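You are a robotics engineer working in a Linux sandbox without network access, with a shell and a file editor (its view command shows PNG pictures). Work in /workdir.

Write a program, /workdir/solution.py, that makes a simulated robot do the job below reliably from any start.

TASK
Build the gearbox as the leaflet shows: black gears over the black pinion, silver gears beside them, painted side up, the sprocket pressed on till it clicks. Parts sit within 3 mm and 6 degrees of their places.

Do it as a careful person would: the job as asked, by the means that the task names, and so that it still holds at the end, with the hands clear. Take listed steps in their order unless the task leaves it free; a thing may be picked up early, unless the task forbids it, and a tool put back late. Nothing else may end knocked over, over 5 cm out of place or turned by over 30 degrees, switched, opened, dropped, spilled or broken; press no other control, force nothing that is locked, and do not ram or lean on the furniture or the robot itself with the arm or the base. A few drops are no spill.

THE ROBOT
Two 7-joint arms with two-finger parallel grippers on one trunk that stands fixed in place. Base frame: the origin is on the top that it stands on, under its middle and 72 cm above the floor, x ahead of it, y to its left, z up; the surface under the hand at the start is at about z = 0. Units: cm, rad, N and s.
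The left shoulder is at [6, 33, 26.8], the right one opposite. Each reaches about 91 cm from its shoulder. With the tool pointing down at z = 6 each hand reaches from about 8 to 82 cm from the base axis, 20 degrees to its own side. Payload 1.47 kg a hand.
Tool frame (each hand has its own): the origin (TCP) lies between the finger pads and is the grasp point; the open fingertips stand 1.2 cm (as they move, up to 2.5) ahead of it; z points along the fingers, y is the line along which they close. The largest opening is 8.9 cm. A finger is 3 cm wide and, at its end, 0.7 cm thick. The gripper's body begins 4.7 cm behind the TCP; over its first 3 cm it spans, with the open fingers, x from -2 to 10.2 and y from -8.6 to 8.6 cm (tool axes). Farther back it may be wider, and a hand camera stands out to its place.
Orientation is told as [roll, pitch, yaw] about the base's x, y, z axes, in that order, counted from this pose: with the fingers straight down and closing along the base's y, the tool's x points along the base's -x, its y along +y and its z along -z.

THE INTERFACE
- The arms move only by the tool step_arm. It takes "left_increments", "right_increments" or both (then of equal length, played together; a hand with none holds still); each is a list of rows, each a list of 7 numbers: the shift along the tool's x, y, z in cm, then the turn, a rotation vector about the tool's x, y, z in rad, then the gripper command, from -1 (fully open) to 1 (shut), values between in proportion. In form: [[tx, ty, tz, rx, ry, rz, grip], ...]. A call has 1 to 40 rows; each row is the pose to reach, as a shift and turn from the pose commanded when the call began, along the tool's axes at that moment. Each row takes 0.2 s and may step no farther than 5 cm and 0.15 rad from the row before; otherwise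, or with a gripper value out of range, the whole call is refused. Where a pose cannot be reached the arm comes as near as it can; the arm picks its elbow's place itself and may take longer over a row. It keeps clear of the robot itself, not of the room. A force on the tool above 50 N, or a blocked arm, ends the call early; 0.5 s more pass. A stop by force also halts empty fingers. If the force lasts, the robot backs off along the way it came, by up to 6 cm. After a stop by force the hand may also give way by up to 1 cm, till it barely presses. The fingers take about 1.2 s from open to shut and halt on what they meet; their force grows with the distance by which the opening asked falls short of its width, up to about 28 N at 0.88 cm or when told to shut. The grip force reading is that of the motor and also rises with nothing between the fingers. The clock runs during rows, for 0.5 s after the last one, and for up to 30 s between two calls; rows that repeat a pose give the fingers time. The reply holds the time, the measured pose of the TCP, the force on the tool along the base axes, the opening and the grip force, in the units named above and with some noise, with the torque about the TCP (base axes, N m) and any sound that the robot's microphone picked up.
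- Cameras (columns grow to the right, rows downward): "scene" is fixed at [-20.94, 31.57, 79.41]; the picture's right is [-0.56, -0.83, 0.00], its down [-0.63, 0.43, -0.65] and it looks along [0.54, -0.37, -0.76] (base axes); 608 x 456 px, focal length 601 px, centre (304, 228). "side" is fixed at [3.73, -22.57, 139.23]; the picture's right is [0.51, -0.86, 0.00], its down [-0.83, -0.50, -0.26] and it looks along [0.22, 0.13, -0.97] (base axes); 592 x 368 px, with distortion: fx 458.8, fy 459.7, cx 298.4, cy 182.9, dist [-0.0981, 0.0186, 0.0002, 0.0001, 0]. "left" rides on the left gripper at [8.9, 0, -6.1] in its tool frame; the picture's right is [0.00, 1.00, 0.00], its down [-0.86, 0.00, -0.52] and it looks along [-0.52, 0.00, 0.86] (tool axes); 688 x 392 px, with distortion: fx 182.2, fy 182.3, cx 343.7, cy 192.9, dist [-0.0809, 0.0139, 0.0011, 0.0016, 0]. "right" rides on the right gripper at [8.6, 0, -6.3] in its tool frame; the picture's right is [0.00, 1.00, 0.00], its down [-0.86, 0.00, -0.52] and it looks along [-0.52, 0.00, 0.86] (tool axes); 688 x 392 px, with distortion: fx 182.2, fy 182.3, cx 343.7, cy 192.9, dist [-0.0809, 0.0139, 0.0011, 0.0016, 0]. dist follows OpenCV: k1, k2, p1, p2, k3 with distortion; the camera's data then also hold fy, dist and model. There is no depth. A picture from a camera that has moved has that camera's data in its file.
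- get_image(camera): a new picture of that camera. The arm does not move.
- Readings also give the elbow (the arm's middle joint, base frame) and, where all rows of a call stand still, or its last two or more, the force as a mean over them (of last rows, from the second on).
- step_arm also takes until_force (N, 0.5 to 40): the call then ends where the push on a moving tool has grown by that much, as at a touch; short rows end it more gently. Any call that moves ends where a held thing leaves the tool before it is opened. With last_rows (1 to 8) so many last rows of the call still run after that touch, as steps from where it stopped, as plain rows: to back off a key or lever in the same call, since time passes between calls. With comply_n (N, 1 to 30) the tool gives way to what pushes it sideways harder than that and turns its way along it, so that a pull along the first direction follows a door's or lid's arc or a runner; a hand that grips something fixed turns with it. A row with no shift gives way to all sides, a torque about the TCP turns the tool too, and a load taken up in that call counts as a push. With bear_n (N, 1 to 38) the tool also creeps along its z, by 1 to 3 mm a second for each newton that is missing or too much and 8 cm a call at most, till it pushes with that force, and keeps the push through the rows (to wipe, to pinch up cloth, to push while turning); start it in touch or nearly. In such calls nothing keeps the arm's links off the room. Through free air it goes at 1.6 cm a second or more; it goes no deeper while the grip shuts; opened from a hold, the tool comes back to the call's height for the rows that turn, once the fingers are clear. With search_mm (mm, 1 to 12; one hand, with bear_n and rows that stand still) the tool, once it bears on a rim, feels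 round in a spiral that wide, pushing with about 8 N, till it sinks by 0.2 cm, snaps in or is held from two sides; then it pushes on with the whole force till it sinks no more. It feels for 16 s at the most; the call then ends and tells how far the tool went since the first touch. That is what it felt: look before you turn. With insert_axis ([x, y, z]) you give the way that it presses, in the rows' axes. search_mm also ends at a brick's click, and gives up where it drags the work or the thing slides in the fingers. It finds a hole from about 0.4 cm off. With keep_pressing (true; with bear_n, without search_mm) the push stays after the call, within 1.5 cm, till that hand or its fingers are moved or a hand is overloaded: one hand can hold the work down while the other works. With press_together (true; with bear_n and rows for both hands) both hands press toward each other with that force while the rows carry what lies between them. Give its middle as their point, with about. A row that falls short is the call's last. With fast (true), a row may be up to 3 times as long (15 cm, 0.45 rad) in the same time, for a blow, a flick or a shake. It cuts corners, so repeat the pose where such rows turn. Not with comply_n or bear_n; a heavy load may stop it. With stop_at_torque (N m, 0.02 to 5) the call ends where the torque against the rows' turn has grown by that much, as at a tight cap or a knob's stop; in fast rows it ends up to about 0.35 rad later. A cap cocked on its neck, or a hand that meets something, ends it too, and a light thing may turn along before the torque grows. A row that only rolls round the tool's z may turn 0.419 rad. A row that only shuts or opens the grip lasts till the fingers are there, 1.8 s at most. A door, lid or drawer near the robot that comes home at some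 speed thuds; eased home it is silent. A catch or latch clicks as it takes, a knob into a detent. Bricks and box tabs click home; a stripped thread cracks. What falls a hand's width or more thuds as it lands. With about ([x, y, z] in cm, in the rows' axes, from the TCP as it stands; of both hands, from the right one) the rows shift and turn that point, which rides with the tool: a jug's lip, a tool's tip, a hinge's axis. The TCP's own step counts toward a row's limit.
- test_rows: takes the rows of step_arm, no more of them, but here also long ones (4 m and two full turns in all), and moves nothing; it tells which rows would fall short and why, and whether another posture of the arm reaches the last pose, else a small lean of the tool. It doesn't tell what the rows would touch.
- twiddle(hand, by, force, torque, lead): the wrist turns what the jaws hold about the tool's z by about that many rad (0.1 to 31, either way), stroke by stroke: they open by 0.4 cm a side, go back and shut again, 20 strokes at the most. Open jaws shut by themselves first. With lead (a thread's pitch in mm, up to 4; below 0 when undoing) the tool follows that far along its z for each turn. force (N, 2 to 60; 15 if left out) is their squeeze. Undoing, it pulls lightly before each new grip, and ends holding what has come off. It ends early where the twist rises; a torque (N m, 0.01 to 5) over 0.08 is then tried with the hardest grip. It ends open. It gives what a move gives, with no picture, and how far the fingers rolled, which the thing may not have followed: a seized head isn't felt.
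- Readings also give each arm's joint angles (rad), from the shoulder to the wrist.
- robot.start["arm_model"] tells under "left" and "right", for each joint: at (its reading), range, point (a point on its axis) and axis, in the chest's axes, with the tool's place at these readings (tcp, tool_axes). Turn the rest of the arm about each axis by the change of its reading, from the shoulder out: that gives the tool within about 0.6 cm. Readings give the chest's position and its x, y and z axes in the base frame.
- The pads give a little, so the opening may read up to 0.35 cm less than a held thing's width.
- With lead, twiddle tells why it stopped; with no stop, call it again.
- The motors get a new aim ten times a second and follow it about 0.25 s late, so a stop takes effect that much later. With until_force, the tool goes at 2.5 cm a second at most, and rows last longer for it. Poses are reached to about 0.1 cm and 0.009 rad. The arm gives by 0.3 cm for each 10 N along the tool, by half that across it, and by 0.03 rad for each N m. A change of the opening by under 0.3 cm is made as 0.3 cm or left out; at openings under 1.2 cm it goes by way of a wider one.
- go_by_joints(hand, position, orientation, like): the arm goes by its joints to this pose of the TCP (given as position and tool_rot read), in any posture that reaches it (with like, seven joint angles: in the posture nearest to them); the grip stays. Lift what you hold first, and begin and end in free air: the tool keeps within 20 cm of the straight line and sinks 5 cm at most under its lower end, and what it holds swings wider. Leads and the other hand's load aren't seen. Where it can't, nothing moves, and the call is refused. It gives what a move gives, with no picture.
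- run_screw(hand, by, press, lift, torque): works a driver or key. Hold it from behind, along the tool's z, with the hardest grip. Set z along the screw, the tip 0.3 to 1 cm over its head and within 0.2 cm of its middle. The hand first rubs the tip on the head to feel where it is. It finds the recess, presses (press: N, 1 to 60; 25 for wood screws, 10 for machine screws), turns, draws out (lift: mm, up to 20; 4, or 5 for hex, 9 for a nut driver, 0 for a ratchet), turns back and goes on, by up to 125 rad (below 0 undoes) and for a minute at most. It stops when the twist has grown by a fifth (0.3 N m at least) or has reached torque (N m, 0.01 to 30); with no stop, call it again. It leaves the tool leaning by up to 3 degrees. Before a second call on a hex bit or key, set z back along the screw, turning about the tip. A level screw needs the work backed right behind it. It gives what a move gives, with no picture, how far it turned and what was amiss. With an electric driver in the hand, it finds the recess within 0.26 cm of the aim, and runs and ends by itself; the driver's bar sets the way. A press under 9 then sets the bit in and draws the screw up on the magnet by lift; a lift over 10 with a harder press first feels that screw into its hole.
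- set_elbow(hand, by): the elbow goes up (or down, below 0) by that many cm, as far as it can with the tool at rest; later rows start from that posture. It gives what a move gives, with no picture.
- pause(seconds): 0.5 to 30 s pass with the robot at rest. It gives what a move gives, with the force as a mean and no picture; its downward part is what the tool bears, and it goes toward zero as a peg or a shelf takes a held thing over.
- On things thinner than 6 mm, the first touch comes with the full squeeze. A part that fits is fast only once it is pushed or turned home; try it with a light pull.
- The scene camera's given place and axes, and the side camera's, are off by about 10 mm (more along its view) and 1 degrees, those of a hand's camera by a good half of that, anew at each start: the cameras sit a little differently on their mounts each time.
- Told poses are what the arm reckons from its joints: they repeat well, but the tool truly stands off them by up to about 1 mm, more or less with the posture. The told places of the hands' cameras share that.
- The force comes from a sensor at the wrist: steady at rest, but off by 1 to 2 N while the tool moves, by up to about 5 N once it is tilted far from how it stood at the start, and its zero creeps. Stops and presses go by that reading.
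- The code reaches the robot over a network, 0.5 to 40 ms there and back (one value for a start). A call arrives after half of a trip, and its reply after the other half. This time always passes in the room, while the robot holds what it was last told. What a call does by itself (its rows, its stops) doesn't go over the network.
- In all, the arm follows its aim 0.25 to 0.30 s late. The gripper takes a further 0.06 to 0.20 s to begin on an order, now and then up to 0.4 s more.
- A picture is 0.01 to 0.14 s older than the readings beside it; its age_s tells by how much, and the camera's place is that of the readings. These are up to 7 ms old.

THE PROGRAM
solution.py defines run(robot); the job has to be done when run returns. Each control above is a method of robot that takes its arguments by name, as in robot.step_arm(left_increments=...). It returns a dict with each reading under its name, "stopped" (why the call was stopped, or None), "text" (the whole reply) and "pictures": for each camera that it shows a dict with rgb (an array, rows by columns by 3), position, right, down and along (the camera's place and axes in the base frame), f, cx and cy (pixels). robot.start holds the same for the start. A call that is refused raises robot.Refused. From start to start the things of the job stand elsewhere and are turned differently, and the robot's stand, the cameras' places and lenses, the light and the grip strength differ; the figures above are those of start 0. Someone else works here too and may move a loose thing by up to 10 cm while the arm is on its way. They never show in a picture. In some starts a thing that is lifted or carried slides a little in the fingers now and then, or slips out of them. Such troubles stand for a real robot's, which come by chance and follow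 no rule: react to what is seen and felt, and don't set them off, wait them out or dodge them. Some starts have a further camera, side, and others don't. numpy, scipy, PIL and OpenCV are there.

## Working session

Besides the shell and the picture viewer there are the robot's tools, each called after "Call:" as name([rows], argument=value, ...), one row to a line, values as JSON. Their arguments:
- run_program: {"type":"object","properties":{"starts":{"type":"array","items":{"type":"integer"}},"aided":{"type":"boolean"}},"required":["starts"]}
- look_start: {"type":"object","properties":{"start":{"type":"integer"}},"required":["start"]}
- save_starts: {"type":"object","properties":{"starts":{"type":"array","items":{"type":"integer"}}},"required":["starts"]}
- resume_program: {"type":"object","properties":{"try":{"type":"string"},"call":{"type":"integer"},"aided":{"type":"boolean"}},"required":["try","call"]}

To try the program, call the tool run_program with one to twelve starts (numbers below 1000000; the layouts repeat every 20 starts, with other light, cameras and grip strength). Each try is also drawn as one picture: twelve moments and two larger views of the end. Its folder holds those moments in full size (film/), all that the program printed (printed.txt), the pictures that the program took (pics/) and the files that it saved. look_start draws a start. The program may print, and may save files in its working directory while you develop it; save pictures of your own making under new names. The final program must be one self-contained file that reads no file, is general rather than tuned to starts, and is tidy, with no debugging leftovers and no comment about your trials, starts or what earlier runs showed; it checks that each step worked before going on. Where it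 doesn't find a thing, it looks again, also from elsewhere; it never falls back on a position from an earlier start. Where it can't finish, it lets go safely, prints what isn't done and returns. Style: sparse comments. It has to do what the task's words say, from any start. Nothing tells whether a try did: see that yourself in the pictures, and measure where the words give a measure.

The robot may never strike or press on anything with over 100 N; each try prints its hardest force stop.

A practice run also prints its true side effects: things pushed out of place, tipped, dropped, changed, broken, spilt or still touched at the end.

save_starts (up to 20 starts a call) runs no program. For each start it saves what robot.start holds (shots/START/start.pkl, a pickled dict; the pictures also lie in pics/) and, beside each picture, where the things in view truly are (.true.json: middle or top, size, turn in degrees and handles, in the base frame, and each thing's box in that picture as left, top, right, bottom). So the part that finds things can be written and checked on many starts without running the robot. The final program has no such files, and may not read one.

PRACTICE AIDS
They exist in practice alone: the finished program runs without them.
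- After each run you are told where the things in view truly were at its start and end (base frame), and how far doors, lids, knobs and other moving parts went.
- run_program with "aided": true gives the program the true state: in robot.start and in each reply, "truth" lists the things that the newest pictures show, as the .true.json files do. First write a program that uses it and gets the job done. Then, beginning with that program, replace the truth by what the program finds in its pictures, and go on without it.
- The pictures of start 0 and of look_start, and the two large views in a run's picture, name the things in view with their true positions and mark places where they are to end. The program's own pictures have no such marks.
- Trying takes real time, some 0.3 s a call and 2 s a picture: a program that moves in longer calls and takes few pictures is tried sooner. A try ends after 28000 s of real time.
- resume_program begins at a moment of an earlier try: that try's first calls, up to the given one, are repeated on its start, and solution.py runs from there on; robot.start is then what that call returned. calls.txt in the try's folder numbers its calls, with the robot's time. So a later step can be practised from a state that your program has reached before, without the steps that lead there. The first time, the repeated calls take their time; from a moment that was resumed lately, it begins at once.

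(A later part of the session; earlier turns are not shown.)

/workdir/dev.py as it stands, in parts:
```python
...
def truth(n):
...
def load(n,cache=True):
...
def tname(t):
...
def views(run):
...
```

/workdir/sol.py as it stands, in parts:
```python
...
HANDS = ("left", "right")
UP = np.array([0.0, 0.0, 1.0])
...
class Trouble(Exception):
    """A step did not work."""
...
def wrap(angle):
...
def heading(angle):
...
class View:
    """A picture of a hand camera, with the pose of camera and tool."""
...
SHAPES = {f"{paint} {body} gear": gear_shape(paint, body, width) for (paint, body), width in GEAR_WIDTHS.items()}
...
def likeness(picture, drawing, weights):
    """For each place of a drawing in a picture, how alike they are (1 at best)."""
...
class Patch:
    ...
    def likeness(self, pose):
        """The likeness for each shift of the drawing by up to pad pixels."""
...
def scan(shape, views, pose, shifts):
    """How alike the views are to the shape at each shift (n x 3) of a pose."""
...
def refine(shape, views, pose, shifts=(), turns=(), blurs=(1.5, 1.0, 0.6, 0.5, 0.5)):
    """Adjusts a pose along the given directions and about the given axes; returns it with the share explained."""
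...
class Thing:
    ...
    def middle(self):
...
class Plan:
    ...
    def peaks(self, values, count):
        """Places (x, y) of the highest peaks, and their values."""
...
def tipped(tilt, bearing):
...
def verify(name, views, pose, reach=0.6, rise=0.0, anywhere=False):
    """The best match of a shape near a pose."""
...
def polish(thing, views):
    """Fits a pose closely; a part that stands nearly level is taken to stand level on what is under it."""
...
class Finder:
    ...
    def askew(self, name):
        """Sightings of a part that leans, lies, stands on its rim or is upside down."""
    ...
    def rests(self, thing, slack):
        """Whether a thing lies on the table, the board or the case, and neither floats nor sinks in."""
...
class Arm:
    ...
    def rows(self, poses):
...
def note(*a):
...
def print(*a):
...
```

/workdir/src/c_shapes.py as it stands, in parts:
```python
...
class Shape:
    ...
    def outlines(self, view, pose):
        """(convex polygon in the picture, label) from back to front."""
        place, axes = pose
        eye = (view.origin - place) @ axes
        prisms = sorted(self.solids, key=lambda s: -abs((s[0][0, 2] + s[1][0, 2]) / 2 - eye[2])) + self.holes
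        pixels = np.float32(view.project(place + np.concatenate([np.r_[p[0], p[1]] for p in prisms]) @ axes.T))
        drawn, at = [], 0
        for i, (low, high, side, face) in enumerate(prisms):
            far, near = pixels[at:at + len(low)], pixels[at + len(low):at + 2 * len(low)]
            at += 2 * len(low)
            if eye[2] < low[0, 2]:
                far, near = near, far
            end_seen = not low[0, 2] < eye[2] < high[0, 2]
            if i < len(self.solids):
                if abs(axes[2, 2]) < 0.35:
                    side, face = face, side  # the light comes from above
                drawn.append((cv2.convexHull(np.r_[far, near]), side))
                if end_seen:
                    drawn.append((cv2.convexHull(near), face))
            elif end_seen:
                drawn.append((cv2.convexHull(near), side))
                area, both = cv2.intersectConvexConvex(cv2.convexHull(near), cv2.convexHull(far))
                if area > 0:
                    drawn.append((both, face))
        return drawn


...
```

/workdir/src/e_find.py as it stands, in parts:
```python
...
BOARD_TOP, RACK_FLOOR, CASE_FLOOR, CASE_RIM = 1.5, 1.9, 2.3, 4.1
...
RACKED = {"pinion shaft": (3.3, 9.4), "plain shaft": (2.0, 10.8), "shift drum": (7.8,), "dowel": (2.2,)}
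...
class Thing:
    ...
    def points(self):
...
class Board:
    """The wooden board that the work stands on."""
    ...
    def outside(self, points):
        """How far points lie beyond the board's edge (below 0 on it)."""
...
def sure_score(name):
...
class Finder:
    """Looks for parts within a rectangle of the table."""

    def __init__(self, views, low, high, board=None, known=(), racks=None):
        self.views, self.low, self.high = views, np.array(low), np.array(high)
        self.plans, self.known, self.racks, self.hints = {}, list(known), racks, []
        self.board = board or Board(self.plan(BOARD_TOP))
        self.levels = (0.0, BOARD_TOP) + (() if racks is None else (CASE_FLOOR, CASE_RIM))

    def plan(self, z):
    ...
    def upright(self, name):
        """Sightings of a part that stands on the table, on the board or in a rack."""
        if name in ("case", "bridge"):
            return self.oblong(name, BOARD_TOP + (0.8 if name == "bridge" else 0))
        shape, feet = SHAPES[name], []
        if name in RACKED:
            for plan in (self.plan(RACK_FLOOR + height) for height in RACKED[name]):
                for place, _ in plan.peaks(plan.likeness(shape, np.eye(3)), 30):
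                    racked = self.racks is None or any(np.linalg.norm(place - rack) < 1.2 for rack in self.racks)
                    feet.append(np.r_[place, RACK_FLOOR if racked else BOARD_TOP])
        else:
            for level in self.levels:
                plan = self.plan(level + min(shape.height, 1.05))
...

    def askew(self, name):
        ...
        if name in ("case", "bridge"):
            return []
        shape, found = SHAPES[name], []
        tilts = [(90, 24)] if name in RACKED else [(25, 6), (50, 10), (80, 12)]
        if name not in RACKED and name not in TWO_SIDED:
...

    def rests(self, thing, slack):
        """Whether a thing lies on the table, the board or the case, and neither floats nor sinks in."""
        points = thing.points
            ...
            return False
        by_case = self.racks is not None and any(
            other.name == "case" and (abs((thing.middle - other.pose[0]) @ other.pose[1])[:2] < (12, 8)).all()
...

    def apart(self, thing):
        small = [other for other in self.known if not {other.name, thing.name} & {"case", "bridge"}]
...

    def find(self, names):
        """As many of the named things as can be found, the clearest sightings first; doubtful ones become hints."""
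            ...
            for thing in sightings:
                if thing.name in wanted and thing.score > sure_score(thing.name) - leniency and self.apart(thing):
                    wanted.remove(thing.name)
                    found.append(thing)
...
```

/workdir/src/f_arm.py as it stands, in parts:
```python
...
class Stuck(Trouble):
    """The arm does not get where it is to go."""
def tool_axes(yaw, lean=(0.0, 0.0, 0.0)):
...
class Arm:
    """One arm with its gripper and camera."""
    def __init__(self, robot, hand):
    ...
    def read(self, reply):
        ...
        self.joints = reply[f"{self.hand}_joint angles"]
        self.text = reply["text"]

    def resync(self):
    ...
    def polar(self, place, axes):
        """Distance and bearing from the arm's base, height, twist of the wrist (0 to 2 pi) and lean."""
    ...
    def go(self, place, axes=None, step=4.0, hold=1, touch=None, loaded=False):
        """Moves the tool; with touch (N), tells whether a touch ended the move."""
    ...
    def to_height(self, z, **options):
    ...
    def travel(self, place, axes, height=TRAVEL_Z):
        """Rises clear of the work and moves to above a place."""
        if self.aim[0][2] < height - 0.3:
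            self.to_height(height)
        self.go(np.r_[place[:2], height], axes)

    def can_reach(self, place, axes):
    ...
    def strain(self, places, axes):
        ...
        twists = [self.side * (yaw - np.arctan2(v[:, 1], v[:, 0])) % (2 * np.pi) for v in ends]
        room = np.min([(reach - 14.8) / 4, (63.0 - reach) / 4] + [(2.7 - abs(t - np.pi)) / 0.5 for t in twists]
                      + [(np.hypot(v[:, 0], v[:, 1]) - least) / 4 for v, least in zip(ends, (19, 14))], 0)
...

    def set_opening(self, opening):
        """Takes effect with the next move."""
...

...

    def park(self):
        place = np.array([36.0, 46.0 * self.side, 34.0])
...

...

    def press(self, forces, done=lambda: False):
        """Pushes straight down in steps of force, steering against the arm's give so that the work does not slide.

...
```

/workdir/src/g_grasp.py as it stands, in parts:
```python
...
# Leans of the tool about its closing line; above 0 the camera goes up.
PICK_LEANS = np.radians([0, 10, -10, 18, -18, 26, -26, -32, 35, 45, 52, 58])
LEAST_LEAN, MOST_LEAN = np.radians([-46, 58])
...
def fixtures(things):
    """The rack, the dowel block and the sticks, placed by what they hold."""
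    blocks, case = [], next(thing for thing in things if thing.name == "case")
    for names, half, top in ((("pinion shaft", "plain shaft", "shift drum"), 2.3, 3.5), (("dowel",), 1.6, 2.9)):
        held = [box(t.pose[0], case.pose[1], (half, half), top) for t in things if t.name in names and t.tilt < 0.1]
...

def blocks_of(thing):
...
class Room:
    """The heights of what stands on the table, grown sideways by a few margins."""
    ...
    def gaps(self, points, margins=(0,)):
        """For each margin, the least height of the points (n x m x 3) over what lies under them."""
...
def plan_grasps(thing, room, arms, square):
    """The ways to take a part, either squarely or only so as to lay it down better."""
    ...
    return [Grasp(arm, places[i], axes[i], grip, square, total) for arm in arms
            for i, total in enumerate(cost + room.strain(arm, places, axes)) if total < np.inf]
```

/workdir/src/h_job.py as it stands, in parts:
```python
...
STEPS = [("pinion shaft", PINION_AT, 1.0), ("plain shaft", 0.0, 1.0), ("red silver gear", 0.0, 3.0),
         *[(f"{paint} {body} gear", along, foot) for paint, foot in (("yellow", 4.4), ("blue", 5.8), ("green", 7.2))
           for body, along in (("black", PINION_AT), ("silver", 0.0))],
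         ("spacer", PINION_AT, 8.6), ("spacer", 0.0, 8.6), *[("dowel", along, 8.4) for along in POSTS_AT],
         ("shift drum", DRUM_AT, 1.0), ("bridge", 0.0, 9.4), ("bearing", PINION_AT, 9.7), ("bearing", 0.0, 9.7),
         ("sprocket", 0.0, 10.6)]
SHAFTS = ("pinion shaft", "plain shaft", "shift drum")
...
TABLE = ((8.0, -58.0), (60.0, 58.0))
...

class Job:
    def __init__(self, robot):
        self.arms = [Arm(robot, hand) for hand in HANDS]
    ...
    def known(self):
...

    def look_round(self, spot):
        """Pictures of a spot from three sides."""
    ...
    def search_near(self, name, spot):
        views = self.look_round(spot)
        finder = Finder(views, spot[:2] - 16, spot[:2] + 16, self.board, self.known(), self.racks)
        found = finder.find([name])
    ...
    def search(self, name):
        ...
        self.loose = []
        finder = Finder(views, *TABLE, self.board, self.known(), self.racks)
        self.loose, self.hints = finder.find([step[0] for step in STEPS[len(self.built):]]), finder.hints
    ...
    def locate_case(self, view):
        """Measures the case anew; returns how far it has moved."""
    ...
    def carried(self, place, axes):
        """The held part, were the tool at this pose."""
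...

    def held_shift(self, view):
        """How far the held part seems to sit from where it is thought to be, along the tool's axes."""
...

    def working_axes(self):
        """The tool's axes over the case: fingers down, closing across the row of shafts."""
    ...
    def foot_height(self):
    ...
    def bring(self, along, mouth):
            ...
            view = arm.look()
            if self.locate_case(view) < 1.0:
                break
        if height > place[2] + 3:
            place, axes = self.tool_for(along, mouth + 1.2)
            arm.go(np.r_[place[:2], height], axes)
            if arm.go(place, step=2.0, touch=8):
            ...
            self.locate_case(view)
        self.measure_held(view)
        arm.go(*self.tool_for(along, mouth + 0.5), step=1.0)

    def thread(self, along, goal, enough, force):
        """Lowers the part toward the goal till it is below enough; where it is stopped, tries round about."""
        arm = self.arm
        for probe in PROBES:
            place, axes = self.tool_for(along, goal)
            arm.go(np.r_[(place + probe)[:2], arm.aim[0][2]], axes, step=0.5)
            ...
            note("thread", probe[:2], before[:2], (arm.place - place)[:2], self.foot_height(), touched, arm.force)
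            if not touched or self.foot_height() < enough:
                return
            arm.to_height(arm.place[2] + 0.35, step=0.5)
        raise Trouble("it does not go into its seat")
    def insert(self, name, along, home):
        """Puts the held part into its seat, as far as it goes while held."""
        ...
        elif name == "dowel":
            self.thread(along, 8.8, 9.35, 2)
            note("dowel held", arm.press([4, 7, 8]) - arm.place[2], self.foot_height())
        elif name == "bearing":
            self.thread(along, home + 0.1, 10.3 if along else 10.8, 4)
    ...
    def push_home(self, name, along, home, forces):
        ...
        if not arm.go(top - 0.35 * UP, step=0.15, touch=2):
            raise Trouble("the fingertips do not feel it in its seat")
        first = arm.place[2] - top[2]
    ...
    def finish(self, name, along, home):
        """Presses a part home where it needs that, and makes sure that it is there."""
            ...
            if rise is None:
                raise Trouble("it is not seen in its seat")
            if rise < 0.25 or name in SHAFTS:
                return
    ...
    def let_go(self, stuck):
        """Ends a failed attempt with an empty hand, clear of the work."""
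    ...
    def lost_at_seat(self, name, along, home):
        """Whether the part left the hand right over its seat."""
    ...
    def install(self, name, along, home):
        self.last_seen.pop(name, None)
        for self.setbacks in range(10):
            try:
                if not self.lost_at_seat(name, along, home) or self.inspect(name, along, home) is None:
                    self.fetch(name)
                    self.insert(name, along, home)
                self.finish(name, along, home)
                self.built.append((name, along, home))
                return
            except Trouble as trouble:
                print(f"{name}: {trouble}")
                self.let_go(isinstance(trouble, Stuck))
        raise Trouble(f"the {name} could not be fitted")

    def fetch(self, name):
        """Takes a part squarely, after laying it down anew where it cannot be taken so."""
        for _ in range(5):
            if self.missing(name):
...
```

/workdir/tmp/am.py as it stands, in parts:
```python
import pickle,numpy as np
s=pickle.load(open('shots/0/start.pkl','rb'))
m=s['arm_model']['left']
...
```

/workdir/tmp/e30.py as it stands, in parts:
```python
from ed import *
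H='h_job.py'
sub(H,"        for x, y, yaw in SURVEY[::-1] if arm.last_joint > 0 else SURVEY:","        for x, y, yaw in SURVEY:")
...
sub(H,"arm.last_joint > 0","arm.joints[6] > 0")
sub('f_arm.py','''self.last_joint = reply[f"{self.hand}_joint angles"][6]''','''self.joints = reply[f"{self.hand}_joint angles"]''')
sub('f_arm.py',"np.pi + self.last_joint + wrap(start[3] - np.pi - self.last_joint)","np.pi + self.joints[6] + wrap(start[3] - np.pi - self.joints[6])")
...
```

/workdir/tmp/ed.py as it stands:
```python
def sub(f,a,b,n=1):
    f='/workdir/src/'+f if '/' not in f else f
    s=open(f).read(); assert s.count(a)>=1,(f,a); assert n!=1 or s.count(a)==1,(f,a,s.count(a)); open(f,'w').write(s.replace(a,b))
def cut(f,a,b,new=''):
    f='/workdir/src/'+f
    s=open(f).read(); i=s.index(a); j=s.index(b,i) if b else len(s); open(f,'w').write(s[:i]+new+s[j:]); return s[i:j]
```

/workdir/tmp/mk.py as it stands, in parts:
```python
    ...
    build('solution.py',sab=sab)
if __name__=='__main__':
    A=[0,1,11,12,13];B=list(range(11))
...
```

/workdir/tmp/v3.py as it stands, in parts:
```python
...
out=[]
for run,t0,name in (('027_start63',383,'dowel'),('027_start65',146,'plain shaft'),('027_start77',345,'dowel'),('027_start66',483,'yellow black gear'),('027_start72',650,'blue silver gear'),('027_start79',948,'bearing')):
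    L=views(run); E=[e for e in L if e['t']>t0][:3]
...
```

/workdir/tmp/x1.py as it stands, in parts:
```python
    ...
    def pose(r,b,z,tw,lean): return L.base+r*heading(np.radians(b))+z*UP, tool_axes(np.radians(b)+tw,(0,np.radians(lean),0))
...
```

View /workdir/tmp/a.png

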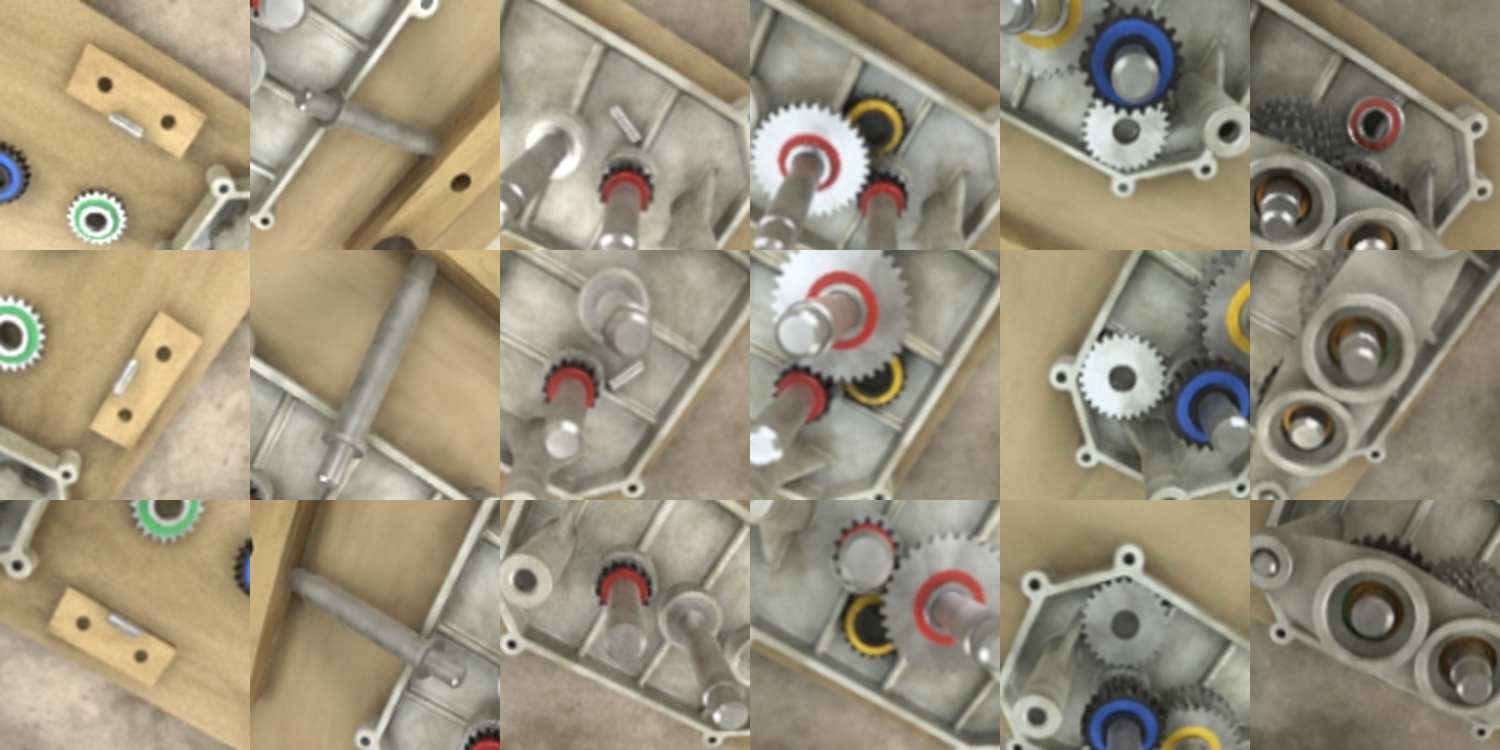

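```bash
cd /workdir && cat > tmp/slides2.py <<'EOF'
from dev import *
for run in sys.argv[1:]:
  for d in sorted(glob.glob(f'runs/{run}*')):
    if not os.path.exists(d+'/views.pkl'): continue
    L=pickle.load(open(d+'/views.pkl','rb')); rows=[]; ref=None; n=0
    for i,e in enumerate(L):
        if not e.get('held') or not e['truth']: continue
        v=e['view']; name,pose=e['held']
        c=v['tcp']+v['tool_axes']@(pose[0]+pose[1][:,2]*SHAPES[name].height/2)
        T=[t for t in e['truth'] if tname(t)==name and np.linalg.norm(np.array(t['centre'])-c)<3.5]
        if e['by']=='pick': ref=None
        if not T: continue
        off=(np.array(T[0]['centre'])-v['tcp'])@v['tool_axes']
        if e['by']=='pick': ref=off; continue
        if ref is None: continue
        n+=1; dd=off-ref
        if abs(dd[0])>0.2 or abs(dd[2])>0.13 or (T[0].get('tilt') or 0)>2: rows.append(f"v{i} {name} {dd} t{T[0].get('tilt')};")
    print(d[5:],n,' '.join(rows[:8]))
EOF
./py tmp/slides2.py 026 027; grep -h "thread" runs/027*/notes.txt | awk '{print $4,$5}' | sort | uniq -c | sort -rn | head -4; grep -H "thread \[0.14 0.00" runs/027*/notes.txt | cut -c10-110
```

```text
026_start41 8 
026_start46 6 v29 plain shaft [-0.07 -0.04  0.22] t1; v30 plain shaft [-0.03  0.01  0.19] t1;
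027_start62 19 
027_start63 8 v34 plain shaft [0.02 0.08 2.39] t1; v35 plain shaft [0.03 0.06 2.42] t0; v54 dowel [-0.03  0.08  0.05] t90;
027_start64 20 v124 spacer [-0.    0.03  0.03] t180;
027_start65 2 
027_start66 5 
027_start69 8 
027_start71 19 
027_start72 8 
027_start74 19 v71 spacer [ 0.02 -0.07  0.08] t180;
027_start77 9 v36 plain shaft [0.13 0.05 2.21] t1; v37 plain shaft [0.1  0.03 2.17] t1;
027_start78 4 
027_start79 18 
    114 [0.00 0.00]
      9 [0.14 0.00]
      7 [0.07 0.12]
      6 [-0.07 0.12]
start63/notes.txt:189 v35 thread [0.14 0.00] [0.04 -0.05] [0.08 -0.01] 3.45 True [0.00 0.10 -0.40]
start64/notes.txt:1269 v156 thread [0.14 0.00] [0.11 0.00] [0.12 0.00] 10.82 True [-0.10 0.50 0.70]
start71/notes.txt:571 v75 thread [0.14 0.00] [0.09 -0.01] [0.11 0.03] 9.40 True [-0.40 -0.40 0.20]
start71/notes.txt:714 v82 thread [0.14 0.00] [0.15 0.02] [0.06 0.02] 2.64 True [-1.90 0.20 -1.90]
start71/notes.txt:908 v98 thread [0.14 0.00] [0.19 0.00] [0.17 -0.01] 11.83 True [0.00 -0.40 0.10]
start74/notes.txt:515 v71 thread [0.14 0.00] [0.13 -0.01] [0.13 -0.08] 10.42 True [-0.30 0.10 -0.20]
start77/notes.txt:203 v37 thread [0.14 0.00] [0.08 -0.08] [0.11 -0.06] 2.85 True [-0.50 0.20 0.10]
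start77/notes.txt:383 v53 thread [0.14 0.00] [0.16 -0.02] [0.15 -0.10] 9.36 True [-1.00 -0.90 0.60]
start79/notes.txt:688 v87 thread [0.14 0.00] [0.08 0.02] [0.07 0.03] 0.96 True [-1.10 -1.10 -2.50]
```

```bash
cd /workdir && cat > tmp/e31.py <<'EOF'
from ed import *
A,E,G,H='f_arm.py','e_find.py','g_grasp.py','h_job.py'
sub(A,'''        self.text = reply["text"]
''','''        self.elbow_height = reply[f"{self.hand}_elbow"][2]
        self.text = reply["text"]
''')
sub(A,'''        """Rises clear of the work and moves to above a place."""
        if self.aim[0][2] < height - 0.3:
            self.to_height(height)
        self.go(np.r_[place[:2], height], axes)
''','''        """Rises clear of the work and moves to above a place, keeping the elbow up."""
        if self.aim[0][2] < height - 0.3:
            self.to_height(height)
        self.go(np.r_[place[:2], height], axes)
        if abs(np.sin(self.joints[2])) > 0.6 or self.elbow_height < 38:
            with suppress(self.robot.Refused):
                self.read(self.robot.set_elbow(hand=self.hand, by=30))
        if self.elbow_height < 32:
            raise Stuck(f"the {self.hand} elbow hangs too low")
''')
cut(A,"        room = np.min([(reach","    def set_opening",'''        nearest = 18.5, 9.5 + 6.5 * np.minimum(abs(twists[1] - np.pi), 0.7)
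        room = np.min([(reach - 14.8) / 4, (63.0 - reach) / 4] + [(2.7 - abs(t - np.pi)) / 0.5 for t in twists]
                      + [(np.hypot(v[:, 0], v[:, 1]) - least) / 4 for v, least in zip(ends, nearest)], 0)
        crowding = np.maximum(21 - np.linalg.norm((places + self.base * [-1, 1, 0])[:, :2], axis=1), 0)
        cost = 2 * np.maximum(1 - room, 0) + 0.02 * reach + 0.3 * abs(twists[0] - 2.4) + 0.4 * crowding ** 2
        return np.where(room > 0, cost, np.inf)

''')
cut(A,"    def park(self):","    def press(",'''    def rise_to(self, place, axes):
        self.to_height(max(28.0, self.aim[0][2]))
        self.go(place, axes)

    def park(self):
        pose = np.array([33.0, 55.0 * self.side, 35.0]), tool_axes(self.side * 2.6)
        if np.linalg.norm(self.place - pose[0]) > 2:
            try:
                self.rise_to(*pose)
            except Stuck:
                self.reset()
                self.rise_to(*pose)

    def reset(self):
        """Brings the arm back to a plain posture, at a reach where its upper arm stands upright and hardly swings."""
        bearing = -self.side * np.clip(-self.side * self.polar(*self.aim)[1], 0.2, 0.7)
        place, yaw = self.base + 48 * heading(bearing) + 32 * UP, float(wrap(bearing + 2.4 * self.side))
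        with suppress(Trouble):
            self.rise_to(place, tool_axes(yaw))
        with suppress(self.robot.Refused):
            self.read(self.robot.go_by_joints(hand=self.hand, position=place.tolist(), orientation=[0.0, 0.0, yaw],
                                              like=[float(-self.side * bearing), 0, 0, 1.7, 0, 1.4, 2.4 - np.pi]))
            self.resync()

''')
sub(G,"[0, 10, -10, 18, -18, 26, -26, -32, 35, 45, 52, 58]","[-40, -32, -26, -23, -18, -10, 0, 10, 18, 26, 35, 45, 52, 58]")
sub(G,'(("dowel",), 1.6, 2.9)','(("dowel",), 1.6, 2.7)')
sub(G,"if total < np.inf]","if total < 75]")
sub(E,'''    def __init__(self, views, low, high, board=None, known=(), racks=None):
        self.views, self.low, self.high = views, np.array(low), np.array(high)
        self.plans, self.known, self.racks, self.hints = {}, list(known), racks, []
        self.board = board or Board(self.plan(BOARD_TOP))
        self.levels = (0.0, BOARD_TOP) + (() if racks is None else (CASE_FLOOR, CASE_RIM))
''','''    def __init__(self, views, low, high, room=None, known=(), racks=()):
        self.views, self.low, self.high = views, np.array(low), np.array(high)
        self.plans, self.room, self.known, self.racks, self.hints = {}, room, list(known), racks, []
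        self.board = room.board if room else Board(self.plan(BOARD_TOP))
        self.levels = (0.0, BOARD_TOP) + ((2.4, 3.7) if room else ())
''')
sub(E,"racked = self.racks is None or any(","racked = not self.room or any(")
sub(E,"tilts = [(90, 24)] if name in RACKED","tilts = [(68, 24), (90, 24), (112, 24)] if name in RACKED")
cut(E,"        by_case = self.racks","    def apart",'''        if self.room:
            return self.room.gaps(points[None], (1,))[0][0] < slack
        return (points[:, 2] - BOARD_TOP * (self.board.outside(points) < 0.2)).min() < slack

''')
sub(E,"Whether a thing lies on the table, the board or the case, and neither floats nor sinks in.","Whether a thing lies on something, and neither floats nor sinks into the table or the board.")
sub(E,'''                if thing.name in wanted and thing.score > sure_score(thing.name) - leniency and self.apart(thing):
''','''                # Out of its rack, a slender part may as well be lying.
                early = not leniency and thing.name in RACKED and thing.pose[0][2] < RACK_FLOOR - 0.1
                if (thing.name in wanted and thing.score > sure_score(thing.name) - leniency and not early
                        and self.apart(thing)):
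''')
sub(H,"spot[:2] + 16, self.board, self.known()","spot[:2] + 16, self.room(), self.known()")
sub(H,"*TABLE, self.board, self.known()","*TABLE, self.room(), self.known()")
cut(H,"    def held_shift","    def working_axes",'''    def held_shift(self, view, slide=0.0):
        """How far the held part seems to sit from where it is thought to be, along the tool's axes."""
        thing, axes = self.carried(view.tcp, view.tool_axes), view.tool_axes
        slides = np.arange(0, slide + 0.1, 0.15)[:, None] * axes[:, 2]
        place = thing.pose[0] + slides[scan(thing.shape, [view], thing.pose, slides).argmax()]
        pose, explained = refine(thing.shape, [view], (place, thing.pose[1]), axes.T[1:])
        note("held", self.held.pose[0], "fit", (pose[0] - thing.pose[0]) @ axes, explained)
        return (pose[0] - thing.pose[0]) @ axes

    def measure_held(self, view):
        """Corrects the held part's place by a picture: between the fingers, and downward where it has slid."""
        shift = self.held_shift(view, 2.7 if self.held.name in SHAFTS else 0.6)
        slide = shift[2] - self.bias[2]
        self.held.pose = self.held.pose[0] + [0, shift[1], slide * (slide > 0.18)], self.held.pose[1]

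''')
EOF
PYTHONPATH=tmp ./py tmp/e31.py; cat > tmp/t11.py <<'EOF'
from dev import *
sol.note=lambda *a:None
from multiprocessing import Pool
def one(d):
    L=views(d[5:]); out=[]
    for i,e in enumerate(L):
        if not e['held'] or e['by']!='bring': continue
        v=e['view'];name,p=e['held'];th=Thing(name,(v.tcp+v.tool_axes@p[0],v.tool_axes@p[1]))
        s=np.arange(0,(2.7 if name in SHAFTS else 0.6)+0.1,0.15); sc=scan(th.shape,[v],th.pose,s[:,None]*v.tool_axes[:,2])
        k=sc.argmax()
        res=[refine(th.shape,[v],(th.pose[0]+s[j]*v.tool_axes[:,2],th.pose[1]),v.tool_axes.T[1:]) for j in (0,k)]
        z=[((r[0][0]-th.pose[0])@v.tool_axes)[2] for r in res]
        if z[1]>0.2 or (d,i) in (('runs/027_start63',34),('runs/027_start63',35),('runs/027_start77',36),('runs/027_start77',37)): out.append(f"{d[5:]} v{i} {name} scan {s[k]:.2f} {sc[0]:.2f}->{sc[k]:.2f} z {z[0]:.2f} {z[1]:.2f} ex {res[0][1]:.2f} {res[1][1]:.2f}")
    return out
with Pool(8) as p:
    for o in p.map(one,sorted(glob.glob('runs/02[367]*'))): 
        if o: print('\n'.join(o))
EOF
nproc; ./py tmp/t11.py
```

```text
2
023_start21 v40 blue black gear scan 0.30 0.43->0.65 z 0.27 0.28 ex 0.69 0.69
023_start21 v59 spacer scan 0.30 0.50->0.77 z 0.23 0.24 ex 0.70 0.70
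023_start21 v70 bridge scan 0.60 0.13->0.42 z 0.19 0.74 ex 0.08 0.19
023_start21 v83 sprocket scan 0.45 0.17->0.26 z 0.32 0.35 ex 0.33 0.33
026_start46 v29 plain shaft scan 0.45 0.20->0.36 z 0.21 0.21 ex 0.49 0.49
026_start46 v30 plain shaft scan 0.60 0.32->0.52 z 0.20 0.32 ex 0.46 0.21
027_start63 v34 plain shaft scan 1.35 0.03->0.14 z -0.16 1.35 ex 0.03 -0.06
027_start63 v35 plain shaft scan 1.05 0.06->0.33 z -0.05 1.06 ex 0.05 0.14
027_start64 v156 sprocket scan 0.45 0.17->0.26 z 0.28 0.32 ex 0.34 0.33
027_start77 v36 plain shaft scan 0.60 0.06->0.11 z -0.33 1.00 ex 0.05 0.01
027_start77 v37 plain shaft scan 0.60 0.13->0.30 z 0.26 0.26 ex 0.23 0.23
027_start77 v44 plain shaft scan 0.60 0.27->0.31 z -0.02 0.56 ex 0.04 0.03
027_start79 v87 shift drum scan 0.30 0.26->0.29 z 0.07 0.23 ex 0.10 0.16
027_start79 v129 bridge scan 0.30 0.37->0.45 z 0.26 0.27 ex 0.35 0.35
```

```bash
cd /workdir && cat > tmp/t11.py <<'EOF'
from dev import *
for d in sorted(glob.glob('runs/02[367]*')):
    L=pickle.load(open(d+'/views.pkl','rb'))
    for i,e in enumerate(L):
        if not e['held'] or e['by']!='bring' or e['held'][0] not in SHAFTS: continue
        v=View.__new__(View);v.__dict__.update(e['view']);v.rgb=cv2.imdecode(v.rgb,1);v.free=cv2.imdecode(v.free,0)
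        name,p=e['held'];th=Thing(name,(v.tcp+v.tool_axes@p[0],v.tool_axes@p[1]))
        t=time.time()
        res=[refine(th.shape,[v],(th.pose[0]+s*v.tool_axes[:,2],th.pose[1]),v.tool_axes.T[1:]) for s in np.arange(0,2.8,0.4)]
        z=np.array([((r[0][0]-th.pose[0])@v.tool_axes)[2] for r in res]);ex=np.array([r[1] for r in res])
        k=ex.argmax()
        if abs(z[k])>0.18 or ex[0]<0.15: print(d[5:],i,name,f"{z[k]:.2f} {ex[k]:.2f}",ex,round(time.time()-t,1))
EOF
./py tmp/t11.py
```

```text
023_start21 67 shift drum -0.14 0.10 [ 0.1   0.1   0.06  0.04 -0.01 -0.11 -0.12] 0.4
023_start22 23 pinion shaft -0.22 0.69 [ 0.69  0.66  0.35  0.16  0.05 -0.01 -0.06] 0.2
023_start22 24 pinion shaft -0.24 0.73 [0.73 0.69 0.34 0.22 0.2  0.05 0.02] 0.2
023_start22 28 plain shaft -0.19 0.47 [ 0.47  0.16  0.16 -0.02 -0.06 -0.13 -0.15] 0.2
023_start22 71 shift drum 0.25 0.14 [ 0.08  0.14  0.08  0.06  0.02 -0.08 -0.11] 0.3
023_start24 71 shift drum 0.41 0.12 [ 0.12  0.12  0.09  0.08  0.04 -0.04 -0.06] 0.3
026_start46 29 plain shaft 0.21 0.49 [ 0.49  0.49  0.01 -0.12 -0.31 -0.27 -0.21] 0.2
026_start46 30 plain shaft 0.20 0.46 [ 0.46  0.46  0.2   0.09 -0.02 -0.03 -0.06] 0.2
027_start62 24 pinion shaft -0.25 0.71 [ 0.71  0.65  0.25  0.16  0.03 -0.01 -0.04] 0.2
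027_start62 25 pinion shaft -0.27 0.72 [0.72 0.66 0.28 0.22 0.1  0.04 0.01] 0.2
027_start62 29 plain shaft -0.22 0.43 [ 0.43  0.12  0.03 -0.17 -0.2  -0.21 -0.13] 0.2
027_start62 30 plain shaft -0.24 0.43 [ 0.43  0.31  0.21  0.01 -0.04 -0.07 -0.07] 0.2
027_start63 34 plain shaft 2.36 0.43 [ 0.03  0.02 -0.03 -0.03 -0.04  0.43  0.43] 0.2
027_start63 35 plain shaft 2.38 0.61 [0.05 0.18 0.2  0.14 0.34 0.61 0.6 ] 0.2
027_start65 24 pinion shaft -0.21 0.71 [ 0.71  0.67  0.19  0.13  0.02 -0.02 -0.05] 0.2
027_start65 25 pinion shaft -0.22 0.72 [0.72 0.64 0.25 0.22 0.07 0.03 0.01] 0.2
027_start74 24 pinion shaft -0.21 0.73 [ 0.73  0.65  0.16  0.12  0.04 -0.01 -0.05] 0.2
027_start74 25 pinion shaft -0.20 0.72 [0.72 0.65 0.27 0.21 0.09 0.05 0.03] 0.2
027_start77 36 plain shaft 2.06 0.52 [ 0.05 -0.02  0.02  0.01  0.51  0.52  0.51] 0.2
027_start77 37 plain shaft 2.07 0.56 [0.23 0.22 0.12 0.08 0.56 0.56 0.55] 0.2
027_start77 44 plain shaft 2.28 0.06 [0.04 0.03 0.02 0.04 0.03 0.04 0.06] 0.2
027_start79 24 pinion shaft -0.27 0.71 [ 0.71  0.64  0.21  0.16  0.03 -0.01 -0.05] 0.2
027_start79 25 pinion shaft -0.27 0.75 [0.75 0.68 0.29 0.23 0.09 0.05 0.05] 0.2
027_start79 87 shift drum 0.24 0.16 [ 0.1   0.16  0.12  0.09  0.03 -0.02 -0.09] 0.3
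```

```bash
cd /workdir && cat > tmp/e32.py <<'EOF'
from ed import *
A,E,G,H='f_arm.py','e_find.py','g_grasp.py','h_job.py'
cut(H,"    def held_shift","    def working_axes",'''    def held_shift(self, view, slides=(0.0,)):
        """How far the held part seems to sit from where it is thought to be, along the tool's axes."""
        thing, axes = self.carried(view.tcp, view.tool_axes), view.tool_axes
        fits = [refine(thing.shape, [view], (thing.pose[0] + slide * axes[:, 2], thing.pose[1]), axes.T[1:])
                for slide in slides]
        pose, explained = max(fits, key=lambda fit: fit[1] + 0.15 * (fit is fits[0]))
        note("held", self.held.pose[0], "fit", (pose[0] - thing.pose[0]) @ axes, explained)
        return (pose[0] - thing.pose[0]) @ axes

    def measure_held(self, view):
        """Corrects the held part's place by a picture: between the fingers, and downward where it has slid."""
        shift = self.held_shift(view, np.arange(0, 3.3 if self.held.name in SHAFTS else 0.1, 0.4))
        slide = shift[2] - self.bias[2]
        self.held.pose = self.held.pose[0] + [0, shift[1], slide * (slide > 0.18)], self.held.pose[1]

''')
sub(H,'''                break
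        if height > place[2] + 3:
''','''                break
        self.measure_held(view)
        if height > place[2] + 3:
''')
sub(H,'''            self.locate_case(view)
        self.measure_held(view)
        arm.go(*self.tool_for''','''            self.locate_case(view)
            self.measure_held(view)
        arm.go(*self.tool_for''')
sub(H,'''        """Lowers the part toward the goal till it is below enough; where it is stopped, tries round about."""''',
'''        """Lowers the part toward the goal till it is below enough; where it is stopped, tries round about.

        Returns whether it touched.
        """''')
sub(H,'''            if not touched or self.foot_height() < enough:
                return
''','''            if not touched or self.foot_height() < enough:
                return touched
''')
sub(H,'''            self.thread(along, 8.8, 9.35, 2)
            note("dowel held", arm.press([4, 7, 8]) - arm.place[2], self.foot_height())
''','''            if not self.thread(along, 8.6, 9.35, 2):
                raise Trouble("its tight hole is not felt")
            arm.press([4, 7, 8])
''')
sub(H,'raise Trouble("the fingertips do not feel it in its seat")','raise Absent("the fingertips do not feel it in its seat")')
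sub(H,'''                raise Trouble("it is not seen in its seat")
''','''                raise Absent("it is not seen in its seat")
''')
cut(H,"        self.last_seen.pop(name, None)\n","    def fetch",'''        self.last_seen.pop(name, None)
        at_seat = False
        for self.setbacks in range(10):
            try:
                if not at_seat:
                    self.fetch(name)
                    self.insert(name, along, home)
                self.finish(name, along, home)
                self.built.append((name, along, home))
                return
            except Trouble as trouble:
                print(f"{name}: {trouble}")
                self.let_go(isinstance(trouble, Stuck))
                at_seat = self.lost_at_seat(name, along, home) and not isinstance(trouble, Absent)
        raise Trouble(f"the {name} could not be fitted")

''')
sub(H,'''class Job:
''','''class Absent(Trouble):
    """A part is not in its seat."""


class Job:
''')
EOF
PYTHONPATH=tmp ./py tmp/e32.py; cat > tmp/t12.py <<'EOF'
from dev import *
class R: 
    Refused=Exception
def arms():
    s=pickle.load(open('shots/0/start.pkl','rb')); R.start=s
    return [Arm(R,h) for h in HANDS]
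def state(run,i0,skip=False):
    L=views(run); e=L[i0]
    V=[x['view'] for x in L[:22]]
    board=Finder(V,*TABLE).board
    case=Thing('case',e['case']); loose=[Thing(*x) for x in e['loose']]
    first=[Thing(*x) for x in L[22]['loose']]+[Thing(n,(np.array(t['centre'])-[0,0,4.7],np.eye(3))) for t in truth(int(run[-2:])) for n in [tname(t)] if n=='pinion shaft']
    fx=fixtures([case]+first); racks=[t.pose[0][:2] for t in first if t.name in RACKED]
    built=[Thing(n,(case.pose[0]+case.pose[1]@[a,0,f],case.pose[1])) for k,(n,a,f) in enumerate(STEPS[:e['step']]) if not skip or k in (0,1,11,12,13)]
    known=[case]+loose+built
    return L,board,fx,racks,known
if __name__=='__main__':
  AR=arms()
  for run,i0,name,skip in (('027_start63',49,'dowel',1),('027_start65',30,'plain shaft',1),('027_start77',48,'dowel',1),('027_start66',63,'yellow black gear',0),('027_start72',95,'blue silver gear',0),('027_start79',133,'bearing',0),('027_start79',96,'bridge',0)):
    L,board,fx,racks,known=state(run,i0,skip)
    room=Room(board,fx+[b for t in known for b in blocks_of(t)])
    V=[x['view'] for x in L[i0:i0+3] if x['by']=='look_round']; spot=L[i0]['seen'][name]
    t=time.time(); F=Finder(V,spot[:2]-16,spot[:2]+16,room,known,racks); f=F.find([name])
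    T=[(t_['centre'],t_.get('tilt')) for t_ in L[i0]['truth'] if tname(t_)==name]
    print(run,name,len(V),round(time.time()-t),'s truth',T)
    for th in f+F.hints[:3]:
        g=sorted([g for sq in (True,False) for g in plan_grasps(th,room,AR,sq)],key=lambda g:g.cost)
        print('   ','found' if th in f else 'hint',th.middle,round(np.degrees(th.tilt)),round(th.score,2),g and (g[0].arm.hand,round(g[0].cost,1),g[0].place,g[0].arm.polar(g[0].place,g[0].axes)[3:]))
EOF
./py tmp/t12.py
```

```text
027_start63 dowel 3 10 s truth [([28.5, 6.1, 11.0], 2), ([25.3, -19.9, 3.1], 90)]
    found [ 25.29 -19.79   3.17] 84 0.84 ('left', np.float64(31.7), array([ 25.29, -19.29,   5.3 ]), array([2.79, 0.  , 0.  , 0.  ]))
027_start65 plain shaft 3 16 s truth [([36.8, -5.7, 4.0], 112)]
    found [34.99 -5.76  3.92] 88 0.45 ('right', np.float64(35.3), array([32.94, -5.87,  6.01]), array([ 3.88, -0.  , -0.4 , -0.  ]))
027_start77 dowel 3 11 s truth [([26.0, 0.7, 2.7], 90), ([24.0, -22.0, 3.0], 0)]
    found [ 33.63 -10.65   2.6 ] 0 0.46 []
027_start66 yellow black gear 3 1 s truth [([25.9, -9.8, 3.0], 0)]
    found [25.85 -9.7   3.  ] 20 0.69 []
027_start72 blue silver gear 3 7 s truth [([32.0, -6.1, 3.1], 173)]
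    hint [32.12 -6.13  3.17] 168 0.56 []
    hint [32.11 -6.    3.  ] 180 0.56 []
    hint [ 28.48 -17.65   3.55] 114 0.53 []
027_start79 bearing 3 5 s truth [([25.2, -3.5, 3.3], 158), ([23.8, -39.9, 2.0], 0)]
    hint [25.15 -3.89  4.47] 25 0.43 ('right', np.float64(29.1), array([23.87, -3.73,  6.93]), array([ 1.14, -0.  , -0.17,  0.  ]))
    hint [25.09 -3.77  4.81] 40 0.4 []
    hint [25.18 -3.75  3.94] 16 0.4 ('right', np.float64(36.2), array([23.68, -3.76,  6.7 ]), array([1.02, 0.  , 0.  , 0.  ]))
027_start79 bridge 3 1 s truth [([37.1, -21.2, 2.0], 0)]
    found [ 37.14 -21.28   1.98] 0 0.72 ('right', np.float64(3.6), array([ 37.14, -21.28,   3.96]), array([2.01, 0.  , 0.  , 0.  ]))
```

```bash
cd /workdir && cat > tmp/t13.py <<'EOF'
from t12 import *
for run,i0,name,c,tilt in (('027_start65',30,'plain shaft',[36.8,-5.7,4.0],112),('027_start77',48,'dowel',[26,.7,2.7],90)):
    L,board,fx,racks,known=state(run,i0,1)
    room=Room(board,fx+[b for t in known for b in blocks_of(t)])
    V=[x['view'] for x in L[i0:i0+3]]; spot=L[i0]['seen'][name]
    c=np.array(c);sh=SHAPES[name]
    S=[verify(name,V,(c-a[:,2]*sh.height/2,a),0.3) for a in (tipped(np.radians(tilt),b) for b in np.arange(48)*np.pi/24)]
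    b=max(S,key=lambda t:t.score);p=polish(b,V)
    F=Finder(V,spot[:2]-16,spot[:2]+16,room,known,racks)
    print(name,b.score,b.pose[1][:,2],'polish',p.middle,np.degrees(p.tilt),p.score,F.rests(p,0.35),verify(name,V,p.pose,0.0).score)
    A=F.askew(name)
    print([(t.middle.round(1).tolist(),round(np.degrees(t.tilt)),round(float(t.score),2)) for t in sorted(A,key=lambda t:-t.score)[:8]])
    print('near',[(k,t.middle.round(1).tolist(),round(np.degrees(t.tilt)),round(float(t.score),2)) for k,t in enumerate(A) if np.linalg.norm(t.middle-c)<1.5][:6])
    for lv in F.levels:
        pl=F.plan(c[2]+0.3);lk=pl.likeness(sh,b.pose[1]);print([(q.round(1).tolist(),round(float(v),2)) for q,v in pl.peaks(lk,8)]);break
EOF
PYTHONPATH=tmp ./py tmp/t13.py
```

```text
Traceback (most recent call last):
  File "/workdir/tmp/t13.py", line 1, in <module>
    from t12 import *
  File "/workdir/tmp/t12.py", line 1, in <module>
    from dev import *
  File "/workdir/dev.py", line 1, in <module>
    import sys,glob,pickle,time,importlib,numpy as np,cv2,os
ModuleNotFoundError: No module named 'cv2'
```

```bash
cd /workdir && ./py tmp/t13.py
```

```text
plain shaft 0.3497897181348556 [ 0.93 -0.   -0.37] polish [36.59 -5.64  4.21] 110.62560011037763 0.1336821804871205 True 0.3747094773739448
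[([35.7, -5.5, 3.5], 90, 0.53), ([35.7, -5.5, 3.5], 90, 0.52), ([36.1, -5.5, 2.9], 90, 0.51), ([36.0, -5.5, 2.9], 90, 0.5), ([34.8, -5.7, 4.5], 90, 0.46), ([34.8, -5.7, 4.5], 90, 0.45), ([41.1, -8.7, 3.7], 68, 0.35), ([36.4, -5.5, 4.0], 112, 0.34)]
near [(19, [35.7, -5.5, 3.5], 90, 0.52), (20, [35.7, -5.5, 3.5], 90, 0.53), (21, [36.0, -5.5, 2.9], 90, 0.5), (22, [36.1, -5.5, 2.9], 90, 0.51), (27, [36.7, -5.5, 3.7], 68, 0.31), (31, [36.4, -5.5, 4.6], 68, 0.28)]
[([36.3, -5.5], 0.48), ([39.1, -5.7], 0.33), ([40.7, -5.7], 0.32), ([45.1, 2.9], 0.26), ([28.9, -14.1], 0.26), ([45.9, -11.7], 0.26), ([42.5, -11.7], 0.24), ([36.9, 7.9], 0.23)]
dowel 0.33752497570874224 [0.26 0.97 0.  ] polish [25.87  0.55  3.11] 70.49476201471565 0.29290401344364236 True 0.29290401344364236
[([20.3, 14.6, 1.1], 68, 0.64), ([20.3, 14.6, 1.1], 112, 0.63), ([20.6, 14.0, 2.0], 68, 0.6), ([20.6, 14.0, 2.0], 112, 0.6), ([20.6, 12.8, 2.0], 68, 0.59), ([20.6, 12.8, 2.0], 112, 0.59), ([20.6, 13.9, 2.0], 112, 0.59), ([20.6, 13.9, 2.0], 68, 0.59)]
near []
[([24.6, 9.0], 0.57), ([35.0, 5.4], 0.52), ([31.4, 9.2], 0.5), ([22.4, -8.0], 0.44), ([25.0, 14.8], 0.42), ([29.8, 15.0], 0.41), ([35.0, -9.8], 0.41), ([34.4, 1.8], 0.41)]
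```

```bash
cd /workdir && sed -i 's/if abs(axes\[2, 2\]) < 0.35:/if abs(axes[2, 2]) < (0.35 if self.height < 2 else 0.7):/' src/c_shapes.py && ./py tmp/t13.py | head -3 && ./py tmp/t12.py | head -6
```

```text
plain shaft 0.6089573403737126 [ 0.92  0.12 -0.37] polish [36.89 -5.67  4.03] 112.86365090244806 0.38868471786922665 True 0.6544645766354862
[([35.7, -5.7, 4.3], 68, 0.56), ([35.9, -5.7, 4.3], 112, 0.55), ([35.5, -5.7, 4.6], 68, 0.55), ([35.7, -5.5, 4.6], 112, 0.54), ([35.7, -5.5, 3.5], 90, 0.53), ([35.7, -5.5, 3.5], 90, 0.52), ([36.1, -5.5, 2.9], 90, 0.51), ([36.0, -5.5, 2.9], 90, 0.5)]
near [(0, [35.6, -5.7, 3.7], 68, 0.32), (1, [35.6, -5.7, 3.7], 112, 0.38), (2, [35.9, -5.7, 4.3], 112, 0.55), (3, [35.7, -5.7, 4.3], 68, 0.56), (4, [35.7, -5.5, 3.5], 90, 0.52), (5, [35.7, -5.5, 3.5], 90, 0.53)]
027_start63 dowel 3 10 s truth [([28.5, 6.1, 11.0], 2), ([25.3, -19.9, 3.1], 90)]
    found [ 25.28 -19.78   3.11] 81 0.84 ('left', np.float64(31.9), array([ 25.29, -19.28,   5.3 ]), array([2.78, 0.  , 0.  , 0.  ]))
027_start65 plain shaft 3 15 s truth [([36.8, -5.7, 4.0], 112)]
    found [35.91 -5.69  4.33] 70 0.4 ('right', np.float64(25.9), array([33.87, -5.8 ,  7.19]), array([3.86, 0.  , 0.45, 0.  ]))
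027_start77 dowel 3 10 s truth [([26.0, 0.7, 2.7], 90), ([24.0, -22.0, 3.0], 0)]
    found [25.45 14.96  2.47] 66 0.52 []
```

```bash
cd /workdir && cat > tmp/t14.py <<'EOF'
from dev import *
S={}
for d in sorted(glob.glob('runs/02[3567]*/views.pkl')):
    L=pickle.load(open(d,'rb'))
    if len(L)>22:
        for n,p,s in L[22]['loose']: S.setdefault(n,[]).append(s)
for n,s in S.items(): print(n,len(s),np.sort(s)[:4],np.median(s).round(2))
EOF
./py tmp/t14.py; cat tmp/t7.py
```

```text
blue black gear 26 [0.93 0.94 0.94 0.94] 0.95
yellow silver gear 26 [0.83 0.84 0.84 0.84] 0.89
bearing 51 [0.74 0.8  0.83 0.83] 0.91
blue silver gear 26 [0.83 0.85 0.86 0.86] 0.89
green black gear 26 [0.85 0.86 0.88 0.88] 0.91
red silver gear 26 [0.86 0.86 0.87 0.88] 0.9
spacer 52 [0.68 0.69 0.72 0.73] 0.84
yellow black gear 26 [0.78 0.8  0.82 0.83] 0.86
green silver gear 26 [0.85 0.86 0.86 0.87] 0.9
dowel 52 [0.78 0.78 0.79 0.79] 0.81
sprocket 26 [0.6  0.63 0.64 0.64] 0.7
bridge 26 [0.74 0.75 0.75 0.76] 0.77
plain shaft 26 [0.65 0.67 0.67 0.68] 0.72
shift drum 26 [0.6  0.62 0.62 0.63] 0.66
from t3 import *
def mkjob(n):
    b,th=pickle.load(open(f'tmp/found{n}.pkl','rb'))
    j=Job.__new__(Job);j.board=Board.__new__(Board);j.board.__dict__.update(b)
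    th=[Thing(*t) for t in th];j.fixtures=fixtures(th);j.case=[t for t in th if t.name=='case'][0];j.loose=[t for t in th if t is not j.case];j.built=[];j.arms=arms
    return j
def pg(t,room,arms): return sorted([(g.cost,g) for sq in (True,False) for g in plan_grasps(t,room,arms,sq)],key=lambda x:x[0])
def show(j,t,k=1):
    t0=time.time();p=pg(t,j.room(t),arms)
    for c,g in p[:k]:
        q=g.arm.polar(g.place,g.axes)
        s=(t.pose[0]+np.linspace(*g.grip[1:3],31)[:,None]*t.pose[1][:,2]-g.place)@g.axes
        bite=np.minimum(1.5-abs(s[:,0]),finger_reach(g.grip[0])-s[:,2]).max()
        print(f'  {t.name} {t.middle} tilt {np.degrees(t.tilt):.0f}: {g.arm.hand} cost {c:.1f} sq {g.square} d {q[0]:.0f} psi {q[3]:.1f} lean {np.degrees(q[5]):.0f} bite {bite:.2f} place {g.place} n={len(p)} {time.time()-t0:.1f}s')
    if not p: print('  NONE',t.name,t.middle)
    return p
if __name__=='__main__':
  for n in (133,122,124,20,21,23,25,26,28,29,30,32,34,35,36,37,38,39):
    j=mkjob(n);print(n)
    for name,al,h in STEPS:
        ts=[t for t in j.loose if t.name==name]
        if not ts: j.built.append((name,al,h));continue
        ps=[(pg(t,j.room(t),arms),t) for t in ts]
        p,t=min(ps,key=lambda x:x[0][0][0] if x[0] else 1e9)
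        if not p or not p[0][1].square or p[0][0]>12: show(j,t)
        j.loose.remove(t);j.built.append((name,al,h))
```

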